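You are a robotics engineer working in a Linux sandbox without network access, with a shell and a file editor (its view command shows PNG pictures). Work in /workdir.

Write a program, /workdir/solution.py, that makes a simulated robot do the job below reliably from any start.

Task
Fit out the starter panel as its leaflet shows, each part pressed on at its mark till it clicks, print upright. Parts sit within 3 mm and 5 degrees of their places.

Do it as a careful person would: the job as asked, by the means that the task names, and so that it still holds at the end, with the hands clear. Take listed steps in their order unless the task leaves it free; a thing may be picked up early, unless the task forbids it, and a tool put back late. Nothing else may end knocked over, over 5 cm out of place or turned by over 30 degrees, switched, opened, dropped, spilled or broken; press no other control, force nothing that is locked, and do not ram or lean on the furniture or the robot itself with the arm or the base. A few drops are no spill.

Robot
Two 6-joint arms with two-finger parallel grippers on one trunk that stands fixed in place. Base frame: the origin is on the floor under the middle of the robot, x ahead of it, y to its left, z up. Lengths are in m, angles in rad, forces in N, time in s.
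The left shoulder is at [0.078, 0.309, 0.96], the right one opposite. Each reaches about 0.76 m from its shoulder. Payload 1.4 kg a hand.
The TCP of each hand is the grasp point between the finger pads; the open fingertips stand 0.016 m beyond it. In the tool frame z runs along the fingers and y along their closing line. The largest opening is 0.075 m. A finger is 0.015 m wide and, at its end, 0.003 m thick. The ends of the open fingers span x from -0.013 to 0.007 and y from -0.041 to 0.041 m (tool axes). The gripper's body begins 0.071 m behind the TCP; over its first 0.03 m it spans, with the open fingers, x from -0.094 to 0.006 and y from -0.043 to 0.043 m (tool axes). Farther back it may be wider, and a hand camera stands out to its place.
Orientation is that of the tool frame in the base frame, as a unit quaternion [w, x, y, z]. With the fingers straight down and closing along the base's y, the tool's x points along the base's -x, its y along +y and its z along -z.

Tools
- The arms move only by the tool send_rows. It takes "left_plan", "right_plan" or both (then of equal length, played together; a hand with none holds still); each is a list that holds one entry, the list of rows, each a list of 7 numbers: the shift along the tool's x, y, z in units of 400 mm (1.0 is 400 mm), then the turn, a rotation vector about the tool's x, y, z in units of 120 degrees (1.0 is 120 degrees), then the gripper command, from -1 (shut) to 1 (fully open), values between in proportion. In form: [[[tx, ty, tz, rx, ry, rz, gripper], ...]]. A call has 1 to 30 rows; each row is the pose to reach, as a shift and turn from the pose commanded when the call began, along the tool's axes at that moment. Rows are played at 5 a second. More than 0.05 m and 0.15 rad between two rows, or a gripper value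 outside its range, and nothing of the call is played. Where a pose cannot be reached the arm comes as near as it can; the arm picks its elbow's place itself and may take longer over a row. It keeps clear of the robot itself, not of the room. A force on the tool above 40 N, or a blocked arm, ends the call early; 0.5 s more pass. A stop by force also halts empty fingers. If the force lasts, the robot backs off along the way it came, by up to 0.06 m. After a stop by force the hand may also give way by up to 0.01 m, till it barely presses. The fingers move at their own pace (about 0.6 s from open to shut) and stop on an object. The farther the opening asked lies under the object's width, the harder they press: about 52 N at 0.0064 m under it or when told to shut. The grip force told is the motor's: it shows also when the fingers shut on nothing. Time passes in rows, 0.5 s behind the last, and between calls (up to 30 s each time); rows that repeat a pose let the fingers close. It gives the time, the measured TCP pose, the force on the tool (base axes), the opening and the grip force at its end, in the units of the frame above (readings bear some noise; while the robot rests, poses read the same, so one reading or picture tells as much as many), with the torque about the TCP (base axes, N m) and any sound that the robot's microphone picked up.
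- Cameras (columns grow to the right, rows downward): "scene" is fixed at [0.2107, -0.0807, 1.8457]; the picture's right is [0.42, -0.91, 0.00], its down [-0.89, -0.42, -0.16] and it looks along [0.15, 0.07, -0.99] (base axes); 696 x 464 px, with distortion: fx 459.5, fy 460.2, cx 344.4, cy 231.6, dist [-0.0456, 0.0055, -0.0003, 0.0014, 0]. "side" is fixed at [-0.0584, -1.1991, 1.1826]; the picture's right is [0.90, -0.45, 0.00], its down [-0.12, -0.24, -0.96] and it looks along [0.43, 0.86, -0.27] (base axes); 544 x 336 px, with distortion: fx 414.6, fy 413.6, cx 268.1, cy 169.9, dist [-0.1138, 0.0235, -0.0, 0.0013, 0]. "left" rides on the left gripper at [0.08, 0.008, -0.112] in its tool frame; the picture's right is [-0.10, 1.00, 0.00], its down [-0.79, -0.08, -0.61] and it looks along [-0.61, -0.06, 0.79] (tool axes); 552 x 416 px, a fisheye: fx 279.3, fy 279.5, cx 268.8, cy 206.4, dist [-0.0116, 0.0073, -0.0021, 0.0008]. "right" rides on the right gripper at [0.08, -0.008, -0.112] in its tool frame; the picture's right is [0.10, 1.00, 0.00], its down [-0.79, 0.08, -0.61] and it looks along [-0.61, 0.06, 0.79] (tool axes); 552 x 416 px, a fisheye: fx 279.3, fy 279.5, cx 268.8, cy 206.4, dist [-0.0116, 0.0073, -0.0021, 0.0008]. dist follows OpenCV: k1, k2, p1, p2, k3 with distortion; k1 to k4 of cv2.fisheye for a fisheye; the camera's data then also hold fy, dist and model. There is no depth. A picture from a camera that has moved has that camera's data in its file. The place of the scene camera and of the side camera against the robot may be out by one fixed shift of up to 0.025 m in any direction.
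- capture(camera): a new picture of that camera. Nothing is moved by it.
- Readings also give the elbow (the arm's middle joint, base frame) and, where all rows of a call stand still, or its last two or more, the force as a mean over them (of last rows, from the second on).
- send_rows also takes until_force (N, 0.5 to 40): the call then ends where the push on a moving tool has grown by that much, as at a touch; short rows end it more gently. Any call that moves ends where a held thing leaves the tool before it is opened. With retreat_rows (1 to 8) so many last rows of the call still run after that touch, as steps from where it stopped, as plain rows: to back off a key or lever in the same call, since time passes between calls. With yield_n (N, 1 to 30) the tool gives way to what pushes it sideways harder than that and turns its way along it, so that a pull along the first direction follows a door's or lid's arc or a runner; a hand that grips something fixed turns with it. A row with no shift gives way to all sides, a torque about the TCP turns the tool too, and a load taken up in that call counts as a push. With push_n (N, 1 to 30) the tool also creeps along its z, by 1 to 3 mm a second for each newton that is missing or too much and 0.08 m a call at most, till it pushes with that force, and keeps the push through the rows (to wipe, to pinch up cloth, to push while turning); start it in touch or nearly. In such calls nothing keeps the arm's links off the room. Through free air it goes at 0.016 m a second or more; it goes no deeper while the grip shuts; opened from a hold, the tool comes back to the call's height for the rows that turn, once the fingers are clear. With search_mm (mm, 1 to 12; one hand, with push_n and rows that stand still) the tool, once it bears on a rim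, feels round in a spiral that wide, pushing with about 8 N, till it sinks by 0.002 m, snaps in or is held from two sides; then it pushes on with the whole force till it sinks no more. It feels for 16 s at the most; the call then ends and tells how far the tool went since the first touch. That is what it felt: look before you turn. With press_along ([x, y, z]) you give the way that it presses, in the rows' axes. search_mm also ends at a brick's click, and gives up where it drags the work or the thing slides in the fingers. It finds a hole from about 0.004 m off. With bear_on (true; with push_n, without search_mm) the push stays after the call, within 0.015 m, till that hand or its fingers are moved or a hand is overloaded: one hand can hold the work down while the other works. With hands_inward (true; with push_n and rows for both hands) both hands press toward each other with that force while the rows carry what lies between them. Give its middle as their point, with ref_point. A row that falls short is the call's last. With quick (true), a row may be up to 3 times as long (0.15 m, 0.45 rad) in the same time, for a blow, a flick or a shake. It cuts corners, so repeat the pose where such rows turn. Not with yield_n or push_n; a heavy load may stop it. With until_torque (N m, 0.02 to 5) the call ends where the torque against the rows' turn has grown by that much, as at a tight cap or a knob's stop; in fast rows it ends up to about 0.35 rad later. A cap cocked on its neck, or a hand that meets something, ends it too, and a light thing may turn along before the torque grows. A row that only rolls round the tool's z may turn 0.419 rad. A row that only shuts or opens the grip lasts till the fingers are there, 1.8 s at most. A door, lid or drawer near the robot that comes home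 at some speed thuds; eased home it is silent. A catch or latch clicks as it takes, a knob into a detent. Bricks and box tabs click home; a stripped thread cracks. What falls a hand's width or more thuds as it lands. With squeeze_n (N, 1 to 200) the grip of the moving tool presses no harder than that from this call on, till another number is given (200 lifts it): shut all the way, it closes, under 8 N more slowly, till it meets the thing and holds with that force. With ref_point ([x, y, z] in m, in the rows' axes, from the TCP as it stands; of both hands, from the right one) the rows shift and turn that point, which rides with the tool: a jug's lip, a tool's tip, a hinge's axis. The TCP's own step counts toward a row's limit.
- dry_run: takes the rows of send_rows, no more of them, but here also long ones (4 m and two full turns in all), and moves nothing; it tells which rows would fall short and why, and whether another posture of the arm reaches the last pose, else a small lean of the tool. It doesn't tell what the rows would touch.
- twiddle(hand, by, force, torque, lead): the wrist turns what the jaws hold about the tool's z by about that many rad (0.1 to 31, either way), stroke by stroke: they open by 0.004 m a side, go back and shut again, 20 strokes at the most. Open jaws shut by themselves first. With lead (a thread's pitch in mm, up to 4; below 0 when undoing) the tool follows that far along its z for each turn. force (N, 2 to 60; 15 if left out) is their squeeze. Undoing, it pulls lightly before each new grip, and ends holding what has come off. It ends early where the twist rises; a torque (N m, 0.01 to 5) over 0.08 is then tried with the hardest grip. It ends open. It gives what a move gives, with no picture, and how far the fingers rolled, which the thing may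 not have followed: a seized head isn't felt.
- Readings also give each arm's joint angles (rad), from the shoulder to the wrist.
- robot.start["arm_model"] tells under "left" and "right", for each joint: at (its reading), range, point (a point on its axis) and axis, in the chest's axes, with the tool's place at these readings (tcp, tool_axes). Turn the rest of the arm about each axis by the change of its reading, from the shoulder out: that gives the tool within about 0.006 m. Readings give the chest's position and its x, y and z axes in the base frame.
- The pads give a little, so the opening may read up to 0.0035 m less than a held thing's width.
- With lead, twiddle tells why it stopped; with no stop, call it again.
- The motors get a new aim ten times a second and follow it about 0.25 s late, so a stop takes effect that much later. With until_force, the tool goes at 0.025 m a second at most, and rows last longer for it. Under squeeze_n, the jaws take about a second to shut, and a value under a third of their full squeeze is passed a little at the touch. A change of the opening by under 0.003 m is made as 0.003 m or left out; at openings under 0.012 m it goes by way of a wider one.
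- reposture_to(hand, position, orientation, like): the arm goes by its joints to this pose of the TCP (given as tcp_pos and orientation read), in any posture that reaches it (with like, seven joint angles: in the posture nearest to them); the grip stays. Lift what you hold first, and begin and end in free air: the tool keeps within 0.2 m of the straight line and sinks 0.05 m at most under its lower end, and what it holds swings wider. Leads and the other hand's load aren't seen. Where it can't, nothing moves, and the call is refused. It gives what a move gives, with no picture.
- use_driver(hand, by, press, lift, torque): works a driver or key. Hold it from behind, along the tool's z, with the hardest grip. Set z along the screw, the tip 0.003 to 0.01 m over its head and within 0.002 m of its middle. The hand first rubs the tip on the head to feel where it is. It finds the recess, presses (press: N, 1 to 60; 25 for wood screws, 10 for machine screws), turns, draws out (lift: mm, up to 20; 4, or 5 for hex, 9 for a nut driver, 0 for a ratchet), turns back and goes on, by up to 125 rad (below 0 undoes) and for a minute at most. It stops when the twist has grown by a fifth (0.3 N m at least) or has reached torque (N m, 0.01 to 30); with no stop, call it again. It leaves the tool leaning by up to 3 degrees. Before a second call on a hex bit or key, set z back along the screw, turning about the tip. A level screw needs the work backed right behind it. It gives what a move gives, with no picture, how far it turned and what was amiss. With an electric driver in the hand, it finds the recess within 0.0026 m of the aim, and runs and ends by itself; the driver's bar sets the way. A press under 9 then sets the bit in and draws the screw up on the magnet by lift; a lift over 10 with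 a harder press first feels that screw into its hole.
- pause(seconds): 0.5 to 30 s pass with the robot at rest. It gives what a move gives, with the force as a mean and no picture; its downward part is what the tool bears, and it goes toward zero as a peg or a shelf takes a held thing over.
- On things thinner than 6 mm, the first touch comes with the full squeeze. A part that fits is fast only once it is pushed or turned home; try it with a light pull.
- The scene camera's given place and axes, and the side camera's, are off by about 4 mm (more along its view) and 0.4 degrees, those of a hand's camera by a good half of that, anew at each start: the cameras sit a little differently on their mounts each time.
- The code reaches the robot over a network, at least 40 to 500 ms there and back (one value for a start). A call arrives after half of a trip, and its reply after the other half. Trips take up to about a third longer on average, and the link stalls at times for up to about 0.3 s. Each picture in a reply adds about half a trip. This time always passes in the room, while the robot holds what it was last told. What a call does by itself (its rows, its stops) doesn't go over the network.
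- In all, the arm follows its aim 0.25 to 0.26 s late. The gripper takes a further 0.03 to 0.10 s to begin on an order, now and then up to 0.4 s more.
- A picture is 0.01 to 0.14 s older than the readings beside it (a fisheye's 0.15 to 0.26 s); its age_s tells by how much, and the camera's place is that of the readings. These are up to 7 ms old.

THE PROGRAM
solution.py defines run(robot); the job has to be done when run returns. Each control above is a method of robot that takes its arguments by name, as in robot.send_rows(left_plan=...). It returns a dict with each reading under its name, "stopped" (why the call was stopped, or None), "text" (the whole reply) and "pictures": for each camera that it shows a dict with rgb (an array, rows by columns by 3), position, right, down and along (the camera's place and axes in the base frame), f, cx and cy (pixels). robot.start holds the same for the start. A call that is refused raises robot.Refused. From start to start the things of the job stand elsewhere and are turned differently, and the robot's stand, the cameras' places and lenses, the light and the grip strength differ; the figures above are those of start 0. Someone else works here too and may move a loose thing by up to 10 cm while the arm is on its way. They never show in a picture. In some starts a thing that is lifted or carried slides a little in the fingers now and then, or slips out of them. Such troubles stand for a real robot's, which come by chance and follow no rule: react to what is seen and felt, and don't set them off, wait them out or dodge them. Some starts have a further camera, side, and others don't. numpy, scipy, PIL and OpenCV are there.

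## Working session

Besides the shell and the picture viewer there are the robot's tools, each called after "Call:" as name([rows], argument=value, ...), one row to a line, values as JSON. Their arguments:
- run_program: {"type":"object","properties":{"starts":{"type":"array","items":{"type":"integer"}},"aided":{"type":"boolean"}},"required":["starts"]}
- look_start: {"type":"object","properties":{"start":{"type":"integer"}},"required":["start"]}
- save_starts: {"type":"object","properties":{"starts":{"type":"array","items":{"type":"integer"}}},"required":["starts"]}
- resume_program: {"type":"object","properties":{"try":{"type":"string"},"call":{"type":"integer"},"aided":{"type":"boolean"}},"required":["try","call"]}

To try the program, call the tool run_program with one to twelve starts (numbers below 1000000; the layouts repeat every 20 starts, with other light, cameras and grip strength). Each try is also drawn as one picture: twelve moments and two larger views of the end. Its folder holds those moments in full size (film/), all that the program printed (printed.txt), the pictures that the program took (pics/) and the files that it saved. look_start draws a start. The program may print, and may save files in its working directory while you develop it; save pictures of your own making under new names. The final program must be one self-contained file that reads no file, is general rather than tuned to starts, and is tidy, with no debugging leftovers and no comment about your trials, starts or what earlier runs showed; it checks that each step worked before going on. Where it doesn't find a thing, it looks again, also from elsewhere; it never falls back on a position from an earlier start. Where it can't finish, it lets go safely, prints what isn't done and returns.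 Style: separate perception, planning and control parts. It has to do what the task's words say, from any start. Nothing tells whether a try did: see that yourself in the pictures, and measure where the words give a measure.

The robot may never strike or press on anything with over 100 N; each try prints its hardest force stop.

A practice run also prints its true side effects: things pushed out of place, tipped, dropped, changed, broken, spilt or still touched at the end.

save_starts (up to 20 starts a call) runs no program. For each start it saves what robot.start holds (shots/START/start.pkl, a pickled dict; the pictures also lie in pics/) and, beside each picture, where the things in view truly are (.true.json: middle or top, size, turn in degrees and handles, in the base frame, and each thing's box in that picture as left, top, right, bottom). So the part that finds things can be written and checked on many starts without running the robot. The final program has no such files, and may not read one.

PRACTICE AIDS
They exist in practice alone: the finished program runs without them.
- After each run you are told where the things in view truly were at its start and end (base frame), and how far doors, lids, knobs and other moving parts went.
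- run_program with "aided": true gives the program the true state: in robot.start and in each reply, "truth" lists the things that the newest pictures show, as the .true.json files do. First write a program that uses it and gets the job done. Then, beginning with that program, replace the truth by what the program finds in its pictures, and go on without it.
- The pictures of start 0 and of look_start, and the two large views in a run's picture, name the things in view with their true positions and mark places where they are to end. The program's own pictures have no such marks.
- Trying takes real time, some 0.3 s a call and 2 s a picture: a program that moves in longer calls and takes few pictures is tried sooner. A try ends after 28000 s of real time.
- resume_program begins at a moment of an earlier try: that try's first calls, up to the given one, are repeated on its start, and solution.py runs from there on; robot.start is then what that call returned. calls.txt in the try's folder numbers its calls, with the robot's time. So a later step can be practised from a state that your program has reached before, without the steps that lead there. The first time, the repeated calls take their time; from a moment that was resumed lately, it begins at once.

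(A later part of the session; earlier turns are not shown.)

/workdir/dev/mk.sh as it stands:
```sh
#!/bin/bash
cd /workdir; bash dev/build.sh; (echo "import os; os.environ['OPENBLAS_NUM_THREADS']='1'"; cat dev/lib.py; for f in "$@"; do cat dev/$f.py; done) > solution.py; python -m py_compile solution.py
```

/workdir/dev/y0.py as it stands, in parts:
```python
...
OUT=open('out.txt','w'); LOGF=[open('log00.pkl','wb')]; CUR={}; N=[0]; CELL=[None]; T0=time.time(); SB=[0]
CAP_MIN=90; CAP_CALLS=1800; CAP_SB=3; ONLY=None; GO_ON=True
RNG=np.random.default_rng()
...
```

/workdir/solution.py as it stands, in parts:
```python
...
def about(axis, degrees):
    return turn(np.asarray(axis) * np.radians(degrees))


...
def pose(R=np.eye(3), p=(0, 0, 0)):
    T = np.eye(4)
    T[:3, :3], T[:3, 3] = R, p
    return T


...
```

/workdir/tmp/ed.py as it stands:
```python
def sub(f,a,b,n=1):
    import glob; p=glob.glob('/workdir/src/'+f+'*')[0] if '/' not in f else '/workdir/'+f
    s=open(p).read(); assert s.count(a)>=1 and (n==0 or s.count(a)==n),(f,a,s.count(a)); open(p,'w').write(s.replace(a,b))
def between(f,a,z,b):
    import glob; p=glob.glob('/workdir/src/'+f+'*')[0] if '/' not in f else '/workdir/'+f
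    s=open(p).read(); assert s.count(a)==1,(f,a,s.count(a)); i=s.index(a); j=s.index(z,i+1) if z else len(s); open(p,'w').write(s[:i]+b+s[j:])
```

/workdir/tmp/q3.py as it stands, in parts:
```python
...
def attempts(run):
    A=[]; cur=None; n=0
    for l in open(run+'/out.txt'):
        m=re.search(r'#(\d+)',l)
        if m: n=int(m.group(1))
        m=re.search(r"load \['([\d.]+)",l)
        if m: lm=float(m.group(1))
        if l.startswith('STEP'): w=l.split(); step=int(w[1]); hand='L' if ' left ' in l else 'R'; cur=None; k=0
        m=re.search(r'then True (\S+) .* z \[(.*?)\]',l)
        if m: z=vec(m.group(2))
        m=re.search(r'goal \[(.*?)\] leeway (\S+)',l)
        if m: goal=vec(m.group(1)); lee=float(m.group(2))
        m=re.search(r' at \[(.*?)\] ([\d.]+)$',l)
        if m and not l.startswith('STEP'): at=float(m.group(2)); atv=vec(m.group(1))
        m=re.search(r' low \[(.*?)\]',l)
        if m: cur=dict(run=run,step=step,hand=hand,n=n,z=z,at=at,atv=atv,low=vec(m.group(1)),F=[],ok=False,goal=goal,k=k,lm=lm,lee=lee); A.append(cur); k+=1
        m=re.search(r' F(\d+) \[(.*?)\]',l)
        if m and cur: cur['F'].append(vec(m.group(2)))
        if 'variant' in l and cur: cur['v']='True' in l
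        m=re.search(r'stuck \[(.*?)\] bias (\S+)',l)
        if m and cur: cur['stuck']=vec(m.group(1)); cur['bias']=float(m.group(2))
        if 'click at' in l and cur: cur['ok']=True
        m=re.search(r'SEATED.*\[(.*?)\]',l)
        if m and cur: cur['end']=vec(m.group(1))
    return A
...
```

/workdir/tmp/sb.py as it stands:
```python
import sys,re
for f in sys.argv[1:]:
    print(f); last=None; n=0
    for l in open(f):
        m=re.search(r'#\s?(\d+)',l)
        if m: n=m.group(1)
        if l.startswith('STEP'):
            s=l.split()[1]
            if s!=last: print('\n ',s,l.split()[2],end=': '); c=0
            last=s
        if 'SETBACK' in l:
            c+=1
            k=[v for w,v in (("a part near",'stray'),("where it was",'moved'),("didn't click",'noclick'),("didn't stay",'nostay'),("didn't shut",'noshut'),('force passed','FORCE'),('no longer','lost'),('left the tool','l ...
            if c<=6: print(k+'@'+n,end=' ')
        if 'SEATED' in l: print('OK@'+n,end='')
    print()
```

```bash
cd /workdir; cp -r src old/src_016; cd tmp; cat > x.py <<'E'
from ed import *
sub('dev/y0.py','CAP_MIN=90; CAP_CALLS=1800; CAP_SB=3; ONLY=None; GO_ON=True','CAP_MIN=125; CAP_CALLS=2300; CAP_SB=6; ONLY=None; GO_ON=True; HOOK=lambda c,i:0')
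sub('dev/y0.py','            SB[0]=0\n','            SB[0]=0; HOOK(cell,i)\n')
sub('tmp/q3.py',"if 'click at' in l and cur: cur['ok']=True","if ('click at' in l or 'SEATED' in l) and cur: cur['ok']=True")
E
python x.py; cd ..; cat > dev/z2.py <<'E'
def HOOK(cell,i):
    if i==WHEN:
        cell.astray=True; cell.stand=pose(about(Z,RNG.uniform(-15,15)),(*RNG.uniform(-.07,.07,2),0))@cell.stand
WHEN=RNG.integers(2,16)
E
bash dev/mk.sh y0 z2; python -m pyflakes solution.py 2>/dev/null | head
```

```text
(no output)
```

Call:
run_program(starts=[54,55,56,57,58,59,60,63,65,68,71,73], aided=true)

```text
start 54: the program ran to its end; ended at 1874 s after 975 calls; force stops 0; side effects: none; picture: runs/016_start54/film.png
truly, at the start (base frame, m): wide breaker middle [0.555, 0.225, 0.752], turned 0.0 degrees; narrow breaker middle [0.458, 0.375, 0.766], turned -90.0 degrees; narrow breaker middle [0.338, 0.375, 0.766], turned -90.0 degrees; blue timer middle [0.458, 0.318, 0.764], turned -90.0 degrees; relay socket middle [0.338, 0.312, 0.744], turned -90.0 degrees; end stop middle [0.253, -0.156, 0.734], turned -135.0 degrees; rail contactor middle [0.338, 0.235, 0.768], turned -90.0 degrees; overload relay middle [0.473, -0.13, 0.765], turned -90.0 degrees; grey terminal middle [0.367, -0.101, 0.735], turned -76.0 degrees; grey terminal middle [0.358, -0.315, 0.735], turned -91.0 degrees; grey terminal middle [0.245, -0.099, 0.735], turned -117.0 degrees; blue terminal middle [0.383, -0.265, 0.75], turned -90.0 degrees; green terminal middle [0.383, -0.165, 0.75], turned -90.0 degrees; end stop middle [0.246, -0.25, 0.734], turned -69.0 degrees; orange relay middle [0.487, -0.355, 0.73], turned 148.0 degrees; black contact block middle [0.391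, -0.372, 0.736], turned 170.0 degrees
truly, at the end (base frame, m): wide breaker middle [0.465, 0.108, 0.774], turned -90.0 degrees; narrow breaker middle [0.465, 0.055, 0.774], turned -90.0 degrees; narrow breaker middle [0.465, 0.073, 0.774], turned -90.0 degrees; blue timer middle [0.465, 0.035, 0.772], turned -90.0 degrees; relay socket middle [0.465, 0.009, 0.752], turned 90.0 degrees; end stop middle [0.321, -0.023, 0.754], turned 89.0 degrees; rail contactor middle [0.321, 0.112, 0.776], turned -90.0 degrees; overload relay middle [0.321, 0.066, 0.773], turned -90.0 degrees; grey terminal middle [0.321, 0.013, 0.758], turned 90.0 degrees; grey terminal middle [0.322, 0.037, 0.758], turned -90.0 degrees; grey terminal middle [0.321, 0.025, 0.758], turned 90.0 degrees; blue terminal middle [0.321, 0.001, 0.758], turned 90.0 degrees; green terminal middle [0.321, -0.012, 0.758], turned -90.0 degrees; end stop middle [0.465, -0.011, 0.753], turned 91.0 degrees; orange relay middle [0.465, 0.009, 0.781], turned -91.0 degrees; black contact block middle [0.322, 0.112, 0.827], turned -90.0 degrees
.....1........... 975 calls 47 min

start 55: the program ran to its end; ended at 2589 s after 1458 calls; force stops 0; side effects: none; picture: runs/016_start55/film.png
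truly, at the start (base frame, m): wide breaker middle [0.646, 0.25, 0.753], turned 0.0 degrees; narrow breaker middle [0.558, 0.325, 0.766], turned -90.0 degrees; narrow breaker middle [0.438, 0.325, 0.766], turned -90.0 degrees; blue timer middle [0.572, 0.4, 0.737], turned 90.0 degrees; relay socket middle [0.345, 0.369, 0.74], turned 176.0 degrees; end stop middle [0.372, -0.218, 0.734], turned 163.0 degrees; rail contactor middle [0.438, 0.185, 0.768], turned -90.0 degrees; overload relay middle [0.566, -0.411, 0.742], turned 115.0 degrees; grey terminal middle [0.428, -0.26, 0.735], turned 74.0 degrees; grey terminal middle [0.348, -0.302, 0.735], turned 44.0 degrees; grey terminal middle [0.398, -0.165, 0.75], turned -90.0 degrees; blue terminal middle [0.393, -0.385, 0.732], turned -90.0 degrees; green terminal middle [0.323, -0.242, 0.735], turned -155.0 degrees; end stop middle [0.332, -0.137, 0.734], turned -12.0 degrees; orange relay middle [0.598, -0.302, 0.739], turned 139.0 degrees; black contact block middle [0.604, -0.23, 0.745], turned -102.0 degrees
truly, at the end (base frame, m): wide breaker middle [0.565, 0.059, 0.774], turned -90.0 degrees; narrow breaker middle [0.565, 0.004, 0.774], turned -90.0 degrees; narrow breaker middle [0.565, 0.022, 0.774], turned -90.0 degrees; blue timer middle [0.565, -0.016, 0.772], turned -90.0 degrees; relay socket middle [0.565, -0.041, 0.752], turned 90.0 degrees; end stop middle [0.565, -0.06, 0.753], turned -90.0 degrees; rail contactor middle [0.421, 0.062, 0.776], turned -90.0 degrees; overload relay middle [0.421, 0.016, 0.773], turned -90.0 degrees; grey terminal middle [0.421, -0.025, 0.758], turned 90.0 degrees; grey terminal middle [0.421, -0.037, 0.758], turned 90.0 degrees; grey terminal middle [0.421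, -0.013, 0.758], turned 91.0 degrees; blue terminal middle [0.421, -0.05, 0.758], turned 90.0 degrees; green terminal middle [0.421, -0.062, 0.758], turned -91.0 degrees; end stop middle [0.421, -0.074, 0.753], turned -90.0 degrees; orange relay middle [0.565, -0.041, 0.781], turned 89.0 degrees; black contact block middle [0.421, 0.062, 0.827], turned -90.0 degrees
.........1.1..1.. 1458 calls 66 min

start 56: the program ran to its end; ended at 2943 s after 1569 calls; force stops 0; side effects: none; picture: runs/016_start56/film.png
truly, at the start (base frame, m): wide breaker middle [0.638, 0.187, 0.754], turned 0.0 degrees; narrow breaker middle [0.558, 0.325, 0.766], turned -90.0 degrees; narrow breaker middle [0.438, 0.325, 0.766], turned -90.0 degrees; blue timer middle [0.504, 0.383, 0.738], turned 90.0 degrees; relay socket middle [0.41, 0.404, 0.733], turned -78.0 degrees; end stop middle [0.398, -0.215, 0.745], turned -90.0 degrees; rail contactor middle [0.438, 0.185, 0.768], turned -90.0 degrees; overload relay middle [0.61, -0.229, 0.751], turned 9.0 degrees; grey terminal middle [0.398, -0.379, 0.733], turned -90.0 degrees; grey terminal middle [0.349, -0.307, 0.735], turned -39.0 degrees; grey terminal middle [0.341, -0.149, 0.735], turned 65.0 degrees; blue terminal middle [0.346, -0.234, 0.735], turned -173.0 degrees; green terminal middle [0.334, -0.098, 0.735], turned 4.0 degrees; end stop middle [0.48, -0.143, 0.734], turned 62.0 degrees; orange relay middle [0.604, -0.31, 0.739], turned 58.0 degrees; black contact block middle [0.523, -0.412, 0.736], turned -90.0 degrees
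truly, at the end (base frame, m): wide breaker middle [0.565, 0.059, 0.774], turned -90.0 degrees; narrow breaker middle [0.565, 0.003, 0.774], turned -90.0 degrees; narrow breaker middle [0.565, 0.022, 0.774], turned -91.0 degrees; blue timer middle [0.565, -0.016, 0.772], turned -90.0 degrees; relay socket middle [0.565, -0.041, 0.752], turned -90.0 degrees; end stop middle [0.565, -0.06, 0.753], turned -90.0 degrees; rail contactor middle [0.421, 0.062, 0.776], turned -90.0 degrees; overload relay middle [0.421, 0.016, 0.773], turned -90.0 degrees; grey terminal middle [0.421, -0.037, 0.758], turned 90.0 degrees; grey terminal middle [0.421, -0.025, 0.758], turned 90.0 degrees; grey terminal middle [0.421, -0.013, 0.758], turned 90.0 degrees; blue terminal middle [0.421, -0.049, 0.758], turned 90.0 degrees; green terminal middle [0.421, -0.064, 0.758], turned -90.0 degrees; end stop middle [0.487, -0.252, 0.734], turned -2.0 degrees; orange relay middle [0.564, -0.041, 0.781], turned -90.0 degrees; black contact block middle [0.421, 0.062, 0.827], turned 90.0 degrees
1..1.......1.F... 1569 calls 69 min

start 57: the program ran to its end; ended at 2406 s after 1399 calls; force stops 2, the hardest at 40 N; side effects: none; picture: runs/016_start57/film.png
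truly, at the start (base frame, m): wide breaker middle [0.557, 0.226, 0.752], turned 0.0 degrees; narrow breaker middle [0.458, 0.375, 0.766], turned -90.0 degrees; narrow breaker middle [0.338, 0.375, 0.766], turned -90.0 degrees; blue timer middle [0.471, 0.45, 0.736], turned 90.0 degrees; relay socket middle [0.338, 0.312, 0.744], turned -90.0 degrees; end stop middle [0.223, -0.005, 0.734], turned -17.0 degrees; rail contactor middle [0.338, 0.235, 0.768], turned -90.0 degrees; overload relay middle [0.473, -0.13, 0.765], turned -90.0 degrees; grey terminal middle [0.383, -0.115, 0.75], turned -90.0 degrees; grey terminal middle [0.383, -0.215, 0.75], turned -90.0 degrees; grey terminal middle [0.228, 0.099, 0.735], turned 119.0 degrees; blue terminal middle [0.233, -0.101, 0.735], turned -95.0 degrees; green terminal middle [0.242, -0.21, 0.735], turned 116.0 degrees; end stop middle [0.261, -0.288, 0.734], turned 0.0 degrees; orange relay middle [0.423, -0.352, 0.73], turned 72.0 degrees; black contact block middle [0.51, -0.204, 0.745], turned 170.0 degrees
truly, at the end (base frame, m): wide breaker middle [0.465, 0.109, 0.774], turned -90.0 degrees; narrow breaker middle [0.465, 0.073, 0.774], turned -90.0 degrees; narrow breaker middle [0.465, 0.055, 0.774], turned -90.0 degrees; blue timer middle [0.465, 0.035, 0.772], turned -90.0 degrees; relay socket middle [0.465, 0.009, 0.752], turned 90.0 degrees; end stop middle [0.321, -0.024, 0.754], turned 89.0 degrees; rail contactor middle [0.321, 0.112, 0.776], turned -90.0 degrees; overload relay middle [0.321, 0.067, 0.773], turned -90.0 degrees; grey terminal middle [0.321, 0.038, 0.758], turned 90.0 degrees; grey terminal middle [0.321, 0.026, 0.758], turned -91.0 degrees; grey terminal middle [0.321, 0.014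, 0.758], turned 90.0 degrees; blue terminal middle [0.321, 0.001, 0.758], turned 90.0 degrees; green terminal middle [0.321, -0.012, 0.758], turned 91.0 degrees; end stop middle [0.465, -0.01, 0.753], turned 90.0 degrees; orange relay middle [0.466, 0.008, 0.781], turned -90.0 degrees; black contact block middle [0.321, 0.112, 0.827], turned 90.0 degrees
........1....1... 1399 calls 60 min

start 58: the program ran to its end; ended at 2320 s after 1325 calls; force stops 0; side effects: none; picture: runs/016_start58/film.png
truly, at the start (base frame, m): wide breaker middle [0.62, 0.214, 0.746], turned -97.0 degrees; narrow breaker middle [0.508, 0.275, 0.766], turned -90.0 degrees; narrow breaker middle [0.388, 0.275, 0.766], turned -90.0 degrees; blue timer middle [0.545, 0.358, 0.736], turned 93.0 degrees; relay socket middle [0.388, 0.212, 0.744], turned -90.0 degrees; end stop middle [0.33, -0.205, 0.734], turned 177.0 degrees; rail contactor middle [0.388, 0.135, 0.768], turned -90.0 degrees; overload relay middle [0.523, -0.23, 0.765], turned -90.0 degrees; grey terminal middle [0.294, -0.366, 0.735], turned -89.0 degrees; grey terminal middle [0.286, -0.078, 0.735], turned 12.0 degrees; grey terminal middle [0.283, -0.21, 0.735], turned -22.0 degrees; blue terminal middle [0.411, -0.218, 0.735], turned -37.0 degrees; green terminal middle [0.433, -0.265, 0.75], turned -90.0 degrees; end stop middle [0.397, -0.43, 0.732], turned -90.0 degrees; orange relay middle [0.489, -0.441, 0.735], turned -90.0 degrees; black contact block middle [0.544, -0.314, 0.745], turned 163.0 degrees
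truly, at the end (base frame, m): wide breaker middle [0.515, 0.008, 0.774], turned -89.0 degrees; narrow breaker middle [0.515, -0.046, 0.774], turned -90.0 degrees; narrow breaker middle [0.515, -0.028, 0.774], turned -90.0 degrees; blue timer middle [0.515, -0.066, 0.772], turned -90.0 degrees; relay socket middle [0.515, -0.091, 0.752], turned -90.0 degrees; end stop middle [0.371, -0.124, 0.753], turned -90.0 degrees; rail contactor middle [0.371, 0.012, 0.776], turned -90.0 degrees; overload relay middle [0.371, -0.034, 0.773], turned -90.0 degrees; grey terminal middle [0.371, -0.063, 0.758], turned -90.0 degrees; grey terminal middle [0.371, -0.075, 0.758], turned -90.0 degrees; grey terminal middle [0.371, -0.088, 0.758], turned -90.0 degrees; blue terminal middle [0.371, -0.1, 0.758], turned -90.0 degrees; green terminal middle [0.371, -0.112, 0.758], turned 90.0 degrees; end stop middle [0.515, -0.11, 0.753], turned -91.0 degrees; orange relay middle [0.515, -0.091, 0.781], turned -90.0 degrees; black contact block middle [0.371, 0.012, 0.827], turned -90.0 degrees
11..1........1... 1325 calls 57 min

start 59: the program ran to its end; ended at 2182 s after 1219 calls; force stops 0; side effects: none; picture: runs/016_start59/film.png
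truly, at the start (base frame, m): wide breaker middle [0.525, 0.135, 0.755], turned 0.0 degrees; narrow breaker middle [0.458, 0.275, 0.766], turned -90.0 degrees; narrow breaker middle [0.338, 0.275, 0.766], turned -90.0 degrees; blue timer middle [0.438, 0.364, 0.735], turned 90.0 degrees; relay socket middle [0.338, 0.212, 0.744], turned -90.0 degrees; end stop middle [0.407, -0.19, 0.734], turned -53.0 degrees; rail contactor middle [0.338, 0.135, 0.768], turned -90.0 degrees; overload relay middle [0.49, -0.243, 0.751], turned 135.0 degrees; grey terminal middle [0.336, -0.183, 0.735], turned 65.0 degrees; grey terminal middle [0.263, -0.186, 0.735], turned 59.0 degrees; grey terminal middle [0.298, -0.215, 0.75], turned -90.0 degrees; blue terminal middle [0.239, -0.291, 0.735], turned -177.0 degrees; green terminal middle [0.353, -0.434, 0.732], turned -90.0 degrees; end stop middle [0.276, -0.344, 0.734], turned 12.0 degrees; orange relay middle [0.418, -0.433, 0.735], turned -90.0 degrees; black contact block middle [0.501, -0.326, 0.745], turned 59.0 degrees
truly, at the end (base frame, m): wide breaker middle [0.465, 0.008, 0.774], turned -90.0 degrees; narrow breaker middle [0.465, -0.045, 0.774], turned -90.0 degrees; narrow breaker middle [0.465, -0.028, 0.774], turned -90.0 degrees; blue timer middle [0.465, -0.065, 0.772], turned -90.0 degrees; relay socket middle [0.465, -0.091, 0.752], turned 90.0 degrees; end stop middle [0.321, -0.124, 0.754], turned -91.0 degrees; rail contactor middle [0.321, 0.013, 0.776], turned -90.0 degrees; overload relay middle [0.321, -0.034, 0.773], turned -90.0 degrees; grey terminal middle [0.321, -0.088, 0.758], turned -91.0 degrees; grey terminal middle [0.321, -0.076, 0.758], turned 89.0 degrees; grey terminal middle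 [0.321, -0.063, 0.758], turned -89.0 degrees; blue terminal middle [0.321, -0.1, 0.758], turned 89.0 degrees; green terminal middle [0.321, -0.113, 0.758], turned -90.0 degrees; end stop middle [0.465, -0.111, 0.753], turned -90.0 degrees; orange relay middle [0.465, -0.09, 0.781], turned -90.0 degrees; black contact block middle [0.321, 0.013, 0.827], turned 90.0 degrees
....1............ 1219 calls 59 min

start 60: the program ran to its end; ended at 4011 s after 1766 calls; force stops 0; side effects: none; picture: runs/016_start60/film.png
truly, at the start (base frame, m): wide breaker middle [0.648, 0.147, 0.752], turned 0.0 degrees; narrow breaker middle [0.558, 0.275, 0.766], turned -90.0 degrees; narrow breaker middle [0.438, 0.275, 0.766], turned -90.0 degrees; blue timer middle [0.558, 0.218, 0.764], turned -90.0 degrees; relay socket middle [0.417, 0.317, 0.744], turned 99.0 degrees; end stop middle [0.441, -0.429, 0.732], turned -90.0 degrees; rail contactor middle [0.438, 0.135, 0.768], turned -90.0 degrees; overload relay middle [0.573, -0.23, 0.765], turned -90.0 degrees; grey terminal middle [0.325, -0.218, 0.735], turned 109.0 degrees; grey terminal middle [0.492, -0.205, 0.735], turned 113.0 degrees; grey terminal middle [0.414, -0.208, 0.735], turned 19.0 degrees; blue terminal middle [0.355, -0.363, 0.735], turned 0.0 degrees; green terminal middle [0.347, -0.292, 0.735], turned 0.0 degrees; end stop middle [0.398, -0.315, 0.745], turned -90.0 degrees; orange relay middle [0.611, -0.31, 0.739], turned -18.0 degrees; black contact block middle [0.523, -0.463, 0.736], turned -7.0 degrees
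truly, at the end (base frame, m): wide breaker middle [0.565, 0.009, 0.774], turned -90.0 degrees; narrow breaker middle [0.565, -0.046, 0.774], turned -90.0 degrees; narrow breaker middle [0.565, -0.029, 0.774], turned -90.0 degrees; blue timer middle [0.565, -0.066, 0.772], turned -90.0 degrees; relay socket middle [0.565, -0.091, 0.752], turned 90.0 degrees; end stop middle [0.422, -0.125, 0.754], turned 91.0 degrees; rail contactor middle [0.421, 0.013, 0.776], turned -90.0 degrees; overload relay middle [0.421, -0.032, 0.773], turned -90.0 degrees; grey terminal middle [0.422, -0.088, 0.758], turned -91.0 degrees; grey terminal middle [0.422, -0.061, 0.758], turned 90.0 degrees; grey terminal middle [0.421, -0.076, 0.758], turned -90.0 degrees; blue terminal middle [0.421, -0.101, 0.758], turned 92.0 degrees; green terminal middle [0.421, -0.114, 0.758], turned 90.0 degrees; end stop middle [0.566, -0.109, 0.754], turned -90.0 degrees; orange relay middle [0.565, -0.091, 0.781], turned 90.0 degrees; black contact block middle [0.422, 0.013, 0.827], turned 91.0 degrees
2111...12........ 1766 calls 90 min

start 63: the program ran to its end; ended at 2007 s after 1193 calls; force stops 0; side effects: none; picture: runs/016_start63/film.png
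truly, at the start (base frame, m): wide breaker middle [0.553, 0.403, 0.752], turned 8.0 degrees; narrow breaker middle [0.458, 0.425, 0.766], turned -90.0 degrees; narrow breaker middle [0.338, 0.425, 0.766], turned -90.0 degrees; blue timer middle [0.454, 0.473, 0.74], turned 89.0 degrees; relay socket middle [0.338, 0.362, 0.744], turned -90.0 degrees; end stop middle [0.241, -0.233, 0.734], turned -145.0 degrees; rail contactor middle [0.338, 0.285, 0.768], turned -90.0 degrees; overload relay middle [0.473, -0.08, 0.765], turned -90.0 degrees; grey terminal middle [0.243, 0.005, 0.735], turned 20.0 degrees; grey terminal middle [0.37, -0.065, 0.735], turned -46.0 degrees; grey terminal middle [0.298, -0.065, 0.75], turned -90.0 degrees; blue terminal middle [0.315, -0.28, 0.733], turned -90.0 degrees; green terminal middle [0.226, 0.094, 0.735], turned 128.0 degrees; end stop middle [0.254, -0.168, 0.734], turned -87.0 degrees; orange relay middle [0.48, -0.167, 0.739], turned 165.0 degrees; black contact block middle [0.501, -0.291, 0.741], turned -45.0 degrees
truly, at the end (base frame, m): wide breaker middle [0.465, 0.159, 0.774], turned -90.0 degrees; narrow breaker middle [0.465, 0.123, 0.774], turned -90.0 degrees; narrow breaker middle [0.465, 0.104, 0.774], turned -90.0 degrees; blue timer middle [0.465, 0.084, 0.772], turned -90.0 degrees; relay socket middle [0.465, 0.059, 0.752], turned 90.0 degrees; end stop middle [0.321, 0.027, 0.753], turned 91.0 degrees; rail contactor middle [0.321, 0.162, 0.776], turned -90.0 degrees; overload relay middle [0.322, 0.117, 0.773], turned -90.0 degrees; grey terminal middle [0.321, 0.064, 0.758], turned 90.0 degrees; grey terminal middle [0.321, 0.076, 0.758], turned -90.0 degrees; grey terminal middle [0.321,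 0.088, 0.758], turned 90.0 degrees; blue terminal middle [0.321, 0.051, 0.758], turned 90.0 degrees; green terminal middle [0.321, 0.039, 0.758], turned 90.0 degrees; end stop middle [0.465, 0.039, 0.753], turned -91.0 degrees; orange relay middle [0.465, 0.059, 0.783], turned 90.0 degrees; black contact block middle [0.321, 0.162, 0.827], turned 90.0 degrees
................. 1193 calls 52 min

start 65: the program ran to its end; ended at 1802 s after 1035 calls; force stops 1, the hardest at 40 N; side effects: none; picture: runs/016_start65/film.png
truly, at the start (base frame, m): wide breaker middle [0.608, 0.35, 0.752], turned 0.0 degrees; narrow breaker middle [0.508, 0.375, 0.766], turned -90.0 degrees; narrow breaker middle [0.388, 0.375, 0.766], turned -90.0 degrees; blue timer middle [0.432, 0.453, 0.736], turned 66.0 degrees; relay socket middle [0.388, 0.312, 0.744], turned -90.0 degrees; end stop middle [0.348, -0.165, 0.745], turned -90.0 degrees; rail contactor middle [0.388, 0.235, 0.768], turned -90.0 degrees; overload relay middle [0.563, -0.152, 0.751], turned -4.0 degrees; grey terminal middle [0.296, -0.103, 0.735], turned 32.0 degrees; grey terminal middle [0.407, -0.083, 0.735], turned 57.0 degrees; grey terminal middle [0.272, -0.166, 0.735], turned -165.0 degrees; blue terminal middle [0.367, -0.329, 0.733], turned -90.0 degrees; green terminal middle [0.292, -0.282, 0.735], turned -87.0 degrees; end stop middle [0.432, -0.213, 0.734], turned -101.0 degrees; orange relay middle [0.564, -0.28, 0.739], turned -179.0 degrees; black contact block middle [0.466, -0.334, 0.742], turned 162.0 degrees
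truly, at the end (base frame, m): wide breaker middle [0.515, 0.108, 0.774], turned -90.0 degrees; narrow breaker middle [0.516, 0.055, 0.774], turned -90.0 degrees; narrow breaker middle [0.515, 0.073, 0.774], turned -90.0 degrees; blue timer middle [0.516, 0.035, 0.772], turned -90.0 degrees; relay socket middle [0.515, 0.009, 0.752], turned 90.0 degrees; end stop middle [0.515, -0.011, 0.753], turned 90.0 degrees; rail contactor middle [0.371, 0.112, 0.776], turned -90.0 degrees; overload relay middle [0.372, 0.067, 0.773], turned -90.0 degrees; grey terminal middle [0.371, 0.038, 0.758], turned 90.0 degrees; grey terminal middle [0.371, 0.013, 0.758], turned 90.0 degrees; grey terminal middle [0.371, 0.026, 0.758], turned -90.0 degrees; blue terminal middle [0.371, -0.001, 0.758], turned -90.0 degrees; green terminal middle [0.371, -0.013, 0.758], turned -90.0 degrees; end stop middle [0.371, -0.024, 0.753], turned -90.0 degrees; orange relay middle [0.515, 0.009, 0.781], turned -90.0 degrees; black contact block middle [0.371, 0.112, 0.827], turned -90.0 degrees
.........2....... 1035 calls 45 min

start 68: the program ran to its end; ended at 2208 s after 1066 calls; force stops 0; side effects: none; picture: runs/016_start68/film.png
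truly, at the start (base frame, m): wide breaker middle [0.551, 0.195, 0.752], turned 0.0 degrees; narrow breaker middle [0.458, 0.325, 0.766], turned -90.0 degrees; narrow breaker middle [0.338, 0.325, 0.766], turned -90.0 degrees; blue timer middle [0.458, 0.268, 0.764], turned -90.0 degrees; relay socket middle [0.267, 0.381, 0.74], turned -4.0 degrees; end stop middle [0.236, 0.015, 0.734], turned -29.0 degrees; rail contactor middle [0.384, 0.156, 0.751], turned -42.0 degrees; overload relay middle [0.47, -0.422, 0.742], turned 113.0 degrees; grey terminal middle [0.39, -0.158, 0.735], turned 175.0 degrees; grey terminal middle [0.383, -0.265, 0.75], turned -90.0 degrees; grey terminal middle [0.242, -0.265, 0.735], turned 19.0 degrees; blue terminal middle [0.383, -0.315, 0.75], turned -90.0 degrees; green terminal middle [0.383, -0.215, 0.75], turned -90.0 degrees; end stop middle [0.25, -0.171, 0.734], turned 59.0 degrees; orange relay middle [0.473, -0.325, 0.749], turned -90.0 degrees; black contact block middle [0.5, -0.175, 0.745], turned 24.0 degrees
truly, at the end (base frame, m): wide breaker middle [0.465, 0.059, 0.774], turned -90.0 degrees; narrow breaker middle [0.465, 0.006, 0.774], turned -90.0 degrees; narrow breaker middle [0.465, 0.024, 0.774], turned -90.0 degrees; blue timer middle [0.465, -0.015, 0.772], turned -91.0 degrees; relay socket middle [0.465, -0.041, 0.752], turned -90.0 degrees; end stop middle [0.321, -0.073, 0.753], turned 91.0 degrees; rail contactor middle [0.321, 0.062, 0.776], turned -90.0 degrees; overload relay middle [0.321, 0.017, 0.773], turned -90.0 degrees; grey terminal middle [0.321, -0.025, 0.758], turned -89.0 degrees; grey terminal middle [0.321, -0.013, 0.758], turned 91.0 degrees; grey terminal middle [0.321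, -0.037, 0.758], turned -91.0 degrees; blue terminal middle [0.321, -0.049, 0.758], turned 90.0 degrees; green terminal middle [0.322, -0.062, 0.758], turned -90.0 degrees; end stop middle [0.465, -0.062, 0.753], turned -90.0 degrees; orange relay middle [0.465, -0.041, 0.781], turned 90.0 degrees; black contact block middle [0.321, 0.062, 0.827], turned -90.0 degrees
................. 1066 calls 56 min

start 71: the program ran to its end; ended at 2148 s after 1061 calls; force stops 0; side effects: none; picture: runs/016_start71/film.png
truly, at the start (base frame, m): wide breaker middle [0.516, 0.193, 0.755], turned -9.0 degrees; narrow breaker middle [0.458, 0.325, 0.766], turned -90.0 degrees; narrow breaker middle [0.338, 0.325, 0.766], turned -90.0 degrees; blue timer middle [0.46, 0.381, 0.738], turned 90.0 degrees; relay socket middle [0.338, 0.262, 0.744], turned -90.0 degrees; end stop middle [0.256, -0.345, 0.734], turned -174.0 degrees; rail contactor middle [0.338, 0.185, 0.768], turned -90.0 degrees; overload relay middle [0.473, -0.18, 0.765], turned -90.0 degrees; grey terminal middle [0.272, -0.157, 0.735], turned -178.0 degrees; grey terminal middle [0.335, -0.378, 0.733], turned -90.0 degrees; grey terminal middle [0.323, -0.134, 0.735], turned -53.0 degrees; blue terminal middle [0.242, -0.25, 0.735], turned -16.0 degrees; green terminal middle [0.383, -0.215, 0.75], turned -90.0 degrees; end stop middle [0.298, -0.265, 0.745], turned -90.0 degrees; orange relay middle [0.505, -0.408, 0.73], turned -165.0 degrees; black contact block middle [0.502, -0.25, 0.745], turned 129.0 degrees
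truly, at the end (base frame, m): wide breaker middle [0.465, 0.059, 0.774], turned -90.0 degrees; narrow breaker middle [0.465, 0.023, 0.774], turned -89.0 degrees; narrow breaker middle [0.465, 0.006, 0.774], turned -90.0 degrees; blue timer middle [0.465, -0.014, 0.772], turned -90.0 degrees; relay socket middle [0.465, -0.041, 0.752], turned 90.0 degrees; end stop middle [0.321, -0.074, 0.753], turned -90.0 degrees; rail contactor middle [0.321, 0.063, 0.776], turned -90.0 degrees; overload relay middle [0.321, 0.017, 0.773], turned -90.0 degrees; grey terminal middle [0.321, -0.012, 0.758], turned 90.0 degrees; grey terminal middle [0.321, -0.024, 0.758], turned 89.0 degrees; grey terminal middle [0.321, -0.036, 0.758], turned 89.0 degrees; blue terminal middle [0.321, -0.048, 0.758], turned 90.0 degrees; green terminal middle [0.321, -0.063, 0.758], turned 89.0 degrees; end stop middle [0.465, -0.06, 0.753], turned -90.0 degrees; orange relay middle [0.465, -0.04, 0.781], turned -91.0 degrees; black contact block middle [0.321, 0.063, 0.827], turned 90.0 degrees
..1..........1.1. 1061 calls 54 min

start 73: the program ran to its end; ended at 2003 s after 1234 calls; force stops 0; side effects: none; picture: runs/016_start73/film.png
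truly, at the start (base frame, m): wide breaker middle [0.604, 0.205, 0.751], turned 0.0 degrees; narrow breaker middle [0.508, 0.275, 0.766], turned -90.0 degrees; narrow breaker middle [0.388, 0.275, 0.766], turned -90.0 degrees; blue timer middle [0.507, 0.351, 0.736], turned 88.0 degrees; relay socket middle [0.324, 0.337, 0.739], turned 84.0 degrees; end stop middle [0.283, -0.128, 0.734], turned -41.0 degrees; rail contactor middle [0.388, 0.135, 0.768], turned -90.0 degrees; overload relay middle [0.523, -0.23, 0.765], turned -90.0 degrees; grey terminal middle [0.289, -0.214, 0.735], turned 24.0 degrees; grey terminal middle [0.418, -0.201, 0.735], turned 154.0 degrees; grey terminal middle [0.348, -0.215, 0.75], turned -90.0 degrees; blue terminal middle [0.283, -0.386, 0.735], turned -167.0 degrees; green terminal middle [0.425, -0.435, 0.732], turned -90.0 degrees; end stop middle [0.29, -0.313, 0.734], turned -132.0 degrees; orange relay middle [0.527, -0.44, 0.73], turned -140.0 degrees; black contact block middle [0.569, -0.317, 0.745], turned -135.0 degrees
truly, at the end (base frame, m): wide breaker middle [0.515, 0.009, 0.774], turned -90.0 degrees; narrow breaker middle [0.515, -0.046, 0.774], turned -90.0 degrees; narrow breaker middle [0.515, -0.027, 0.774], turned -89.0 degrees; blue timer middle [0.515, -0.066, 0.772], turned -90.0 degrees; relay socket middle [0.515, -0.091, 0.752], turned -90.0 degrees; end stop middle [0.371, -0.124, 0.753], turned 89.0 degrees; rail contactor middle [0.371, 0.013, 0.776], turned -90.0 degrees; overload relay middle [0.371, -0.033, 0.773], turned -90.0 degrees; grey terminal middle [0.371, -0.076, 0.758], turned 90.0 degrees; grey terminal middle [0.371, -0.088, 0.758], turned -90.0 degrees; grey terminal middle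 [0.371, -0.064, 0.758], turned 90.0 degrees; blue terminal middle [0.371, -0.1, 0.758], turned 90.0 degrees; green terminal middle [0.371, -0.113, 0.758], turned 89.0 degrees; end stop middle [0.515, -0.11, 0.753], turned -90.0 degrees; orange relay middle [0.515, -0.091, 0.781], turned -91.0 degrees; black contact block middle [0.371, 0.013, 0.827], turned -90.0 degrees
1..............1. 1234 calls 53 min
```

```bash
cd /workdir/tmp && python sb.py ../runs/016*/out.txt | cut -c1-220 | head -120
```

```text
../runs/016_start54/out.txt

  0 wide: OK@130
  1 narrow: OK@161
  2 narrow: OK@191
  3 timer: OK@225
  4 relay: OK@288
  5 end: moved@293 OK@374
  6 contactor: OK@405
  7 overload: OK@443
  8 grey: OK@520
  9 grey: OK@596
  10 grey: OK@673
  11 blue: OK@724
  12 green: OK@774
  13 end: OK@846
  14 contact: OK@873
  15 orange: OK@941
  16 duct: OK@973
../runs/016_start55/out.txt

  0 wide: OK@171
  1 narrow: OK@228
  2 narrow: OK@317
  3 timer: OK@447
  4 relay: OK@528
  5 end: OK@637
  6 contactor: OK@675
  7 overload: OK@735
  8 grey: OK@794
  9 grey: ?@798 OK@884
  10 grey: OK@961
  11 blue: nostay@983 OK@1043
  12 green: OK@1114
  13 end: OK@1203
  14 contact: ?@1213 OK@1275
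  15 orange: OK@1389
  16 duct: OK@1456
../runs/016_start56/out.txt

  0 wide: ?@143 OK@212
  1 narrow: OK@325
  2 timer: OK@502
  3 timer: ?@584 OK@635
  4 relay: OK@729
  5 end: OK@762
  6 contactor: OK@798
  7 overload: OK@861
  8 grey: OK@924
  9 grey: OK@999
  10 duct: OK@1188
  11 blue: reach@1208 OK@1303
  12 green: OK@1372
  14 contact: OK@1442
  15 orange: OK@1530
  16 duct: OK@1567
../runs/016_start57/out.txt

  0 wide: OK@172
  1 narrow: OK@198
  2 narrow: OK@222
  3 timer: OK@395
  4 relay: OK@436
  5 end: OK@513
  6 grey: OK@572
  7 overload: OK@609
  8 grey: ?@655 
  9 grey: OK@715
  10 grey: OK@798
  11 blue: OK@891
  12 green: OK@981
  13 end: ?@1128 OK@1180
  14 contact: OK@1221
  15 orange: OK@1345
  16 duct: OK@1397
../runs/016_start58/out.txt

  0 wide: noshut@77 OK@188
  1 narrow: ?@217 OK@264
  2 narrow: OK@344
  3 timer: OK@515
  4 relay: ?@521 OK@649
  5 end: OK@699
  6 contactor: OK@733
  7 overload: OK@771
  8 grey: OK@832
  9 grey: OK@902
  10 grey: OK@991
  11 blue: OK@1059
  12 green: OK@1087
  13 end: reach@1092 OK@1176
  14 contact: OK@1214
  15 orange: OK@1285
  16 duct: OK@1323
../runs/016_start59/out.txt

  0 wide: OK@164
  1 narrow: OK@197
  2 narrow: OK@260
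  3 timer: OK@396
  4 relay: moved@401 OK@494
  5 end: OK@558
  6 contactor: OK@597
  7 overload: OK@657
  8 grey: OK@723
  9 grey: OK@810
  10 grey: OK@897
  11 blue: OK@998
  12 green: OK@1063
  13 end: OK@1124
  14 contact: OK@1157
  15 orange: OK@1189
  16 duct: OK@1217
../runs/016_start60/out.txt

  0 wide: ?@84 ?@136 OK@186
  1 narrow: ?@222 OK@288
  2 narrow: ?@342 OK@477
  3 timer: ?@512 OK@623
  4 relay: OK@712
```

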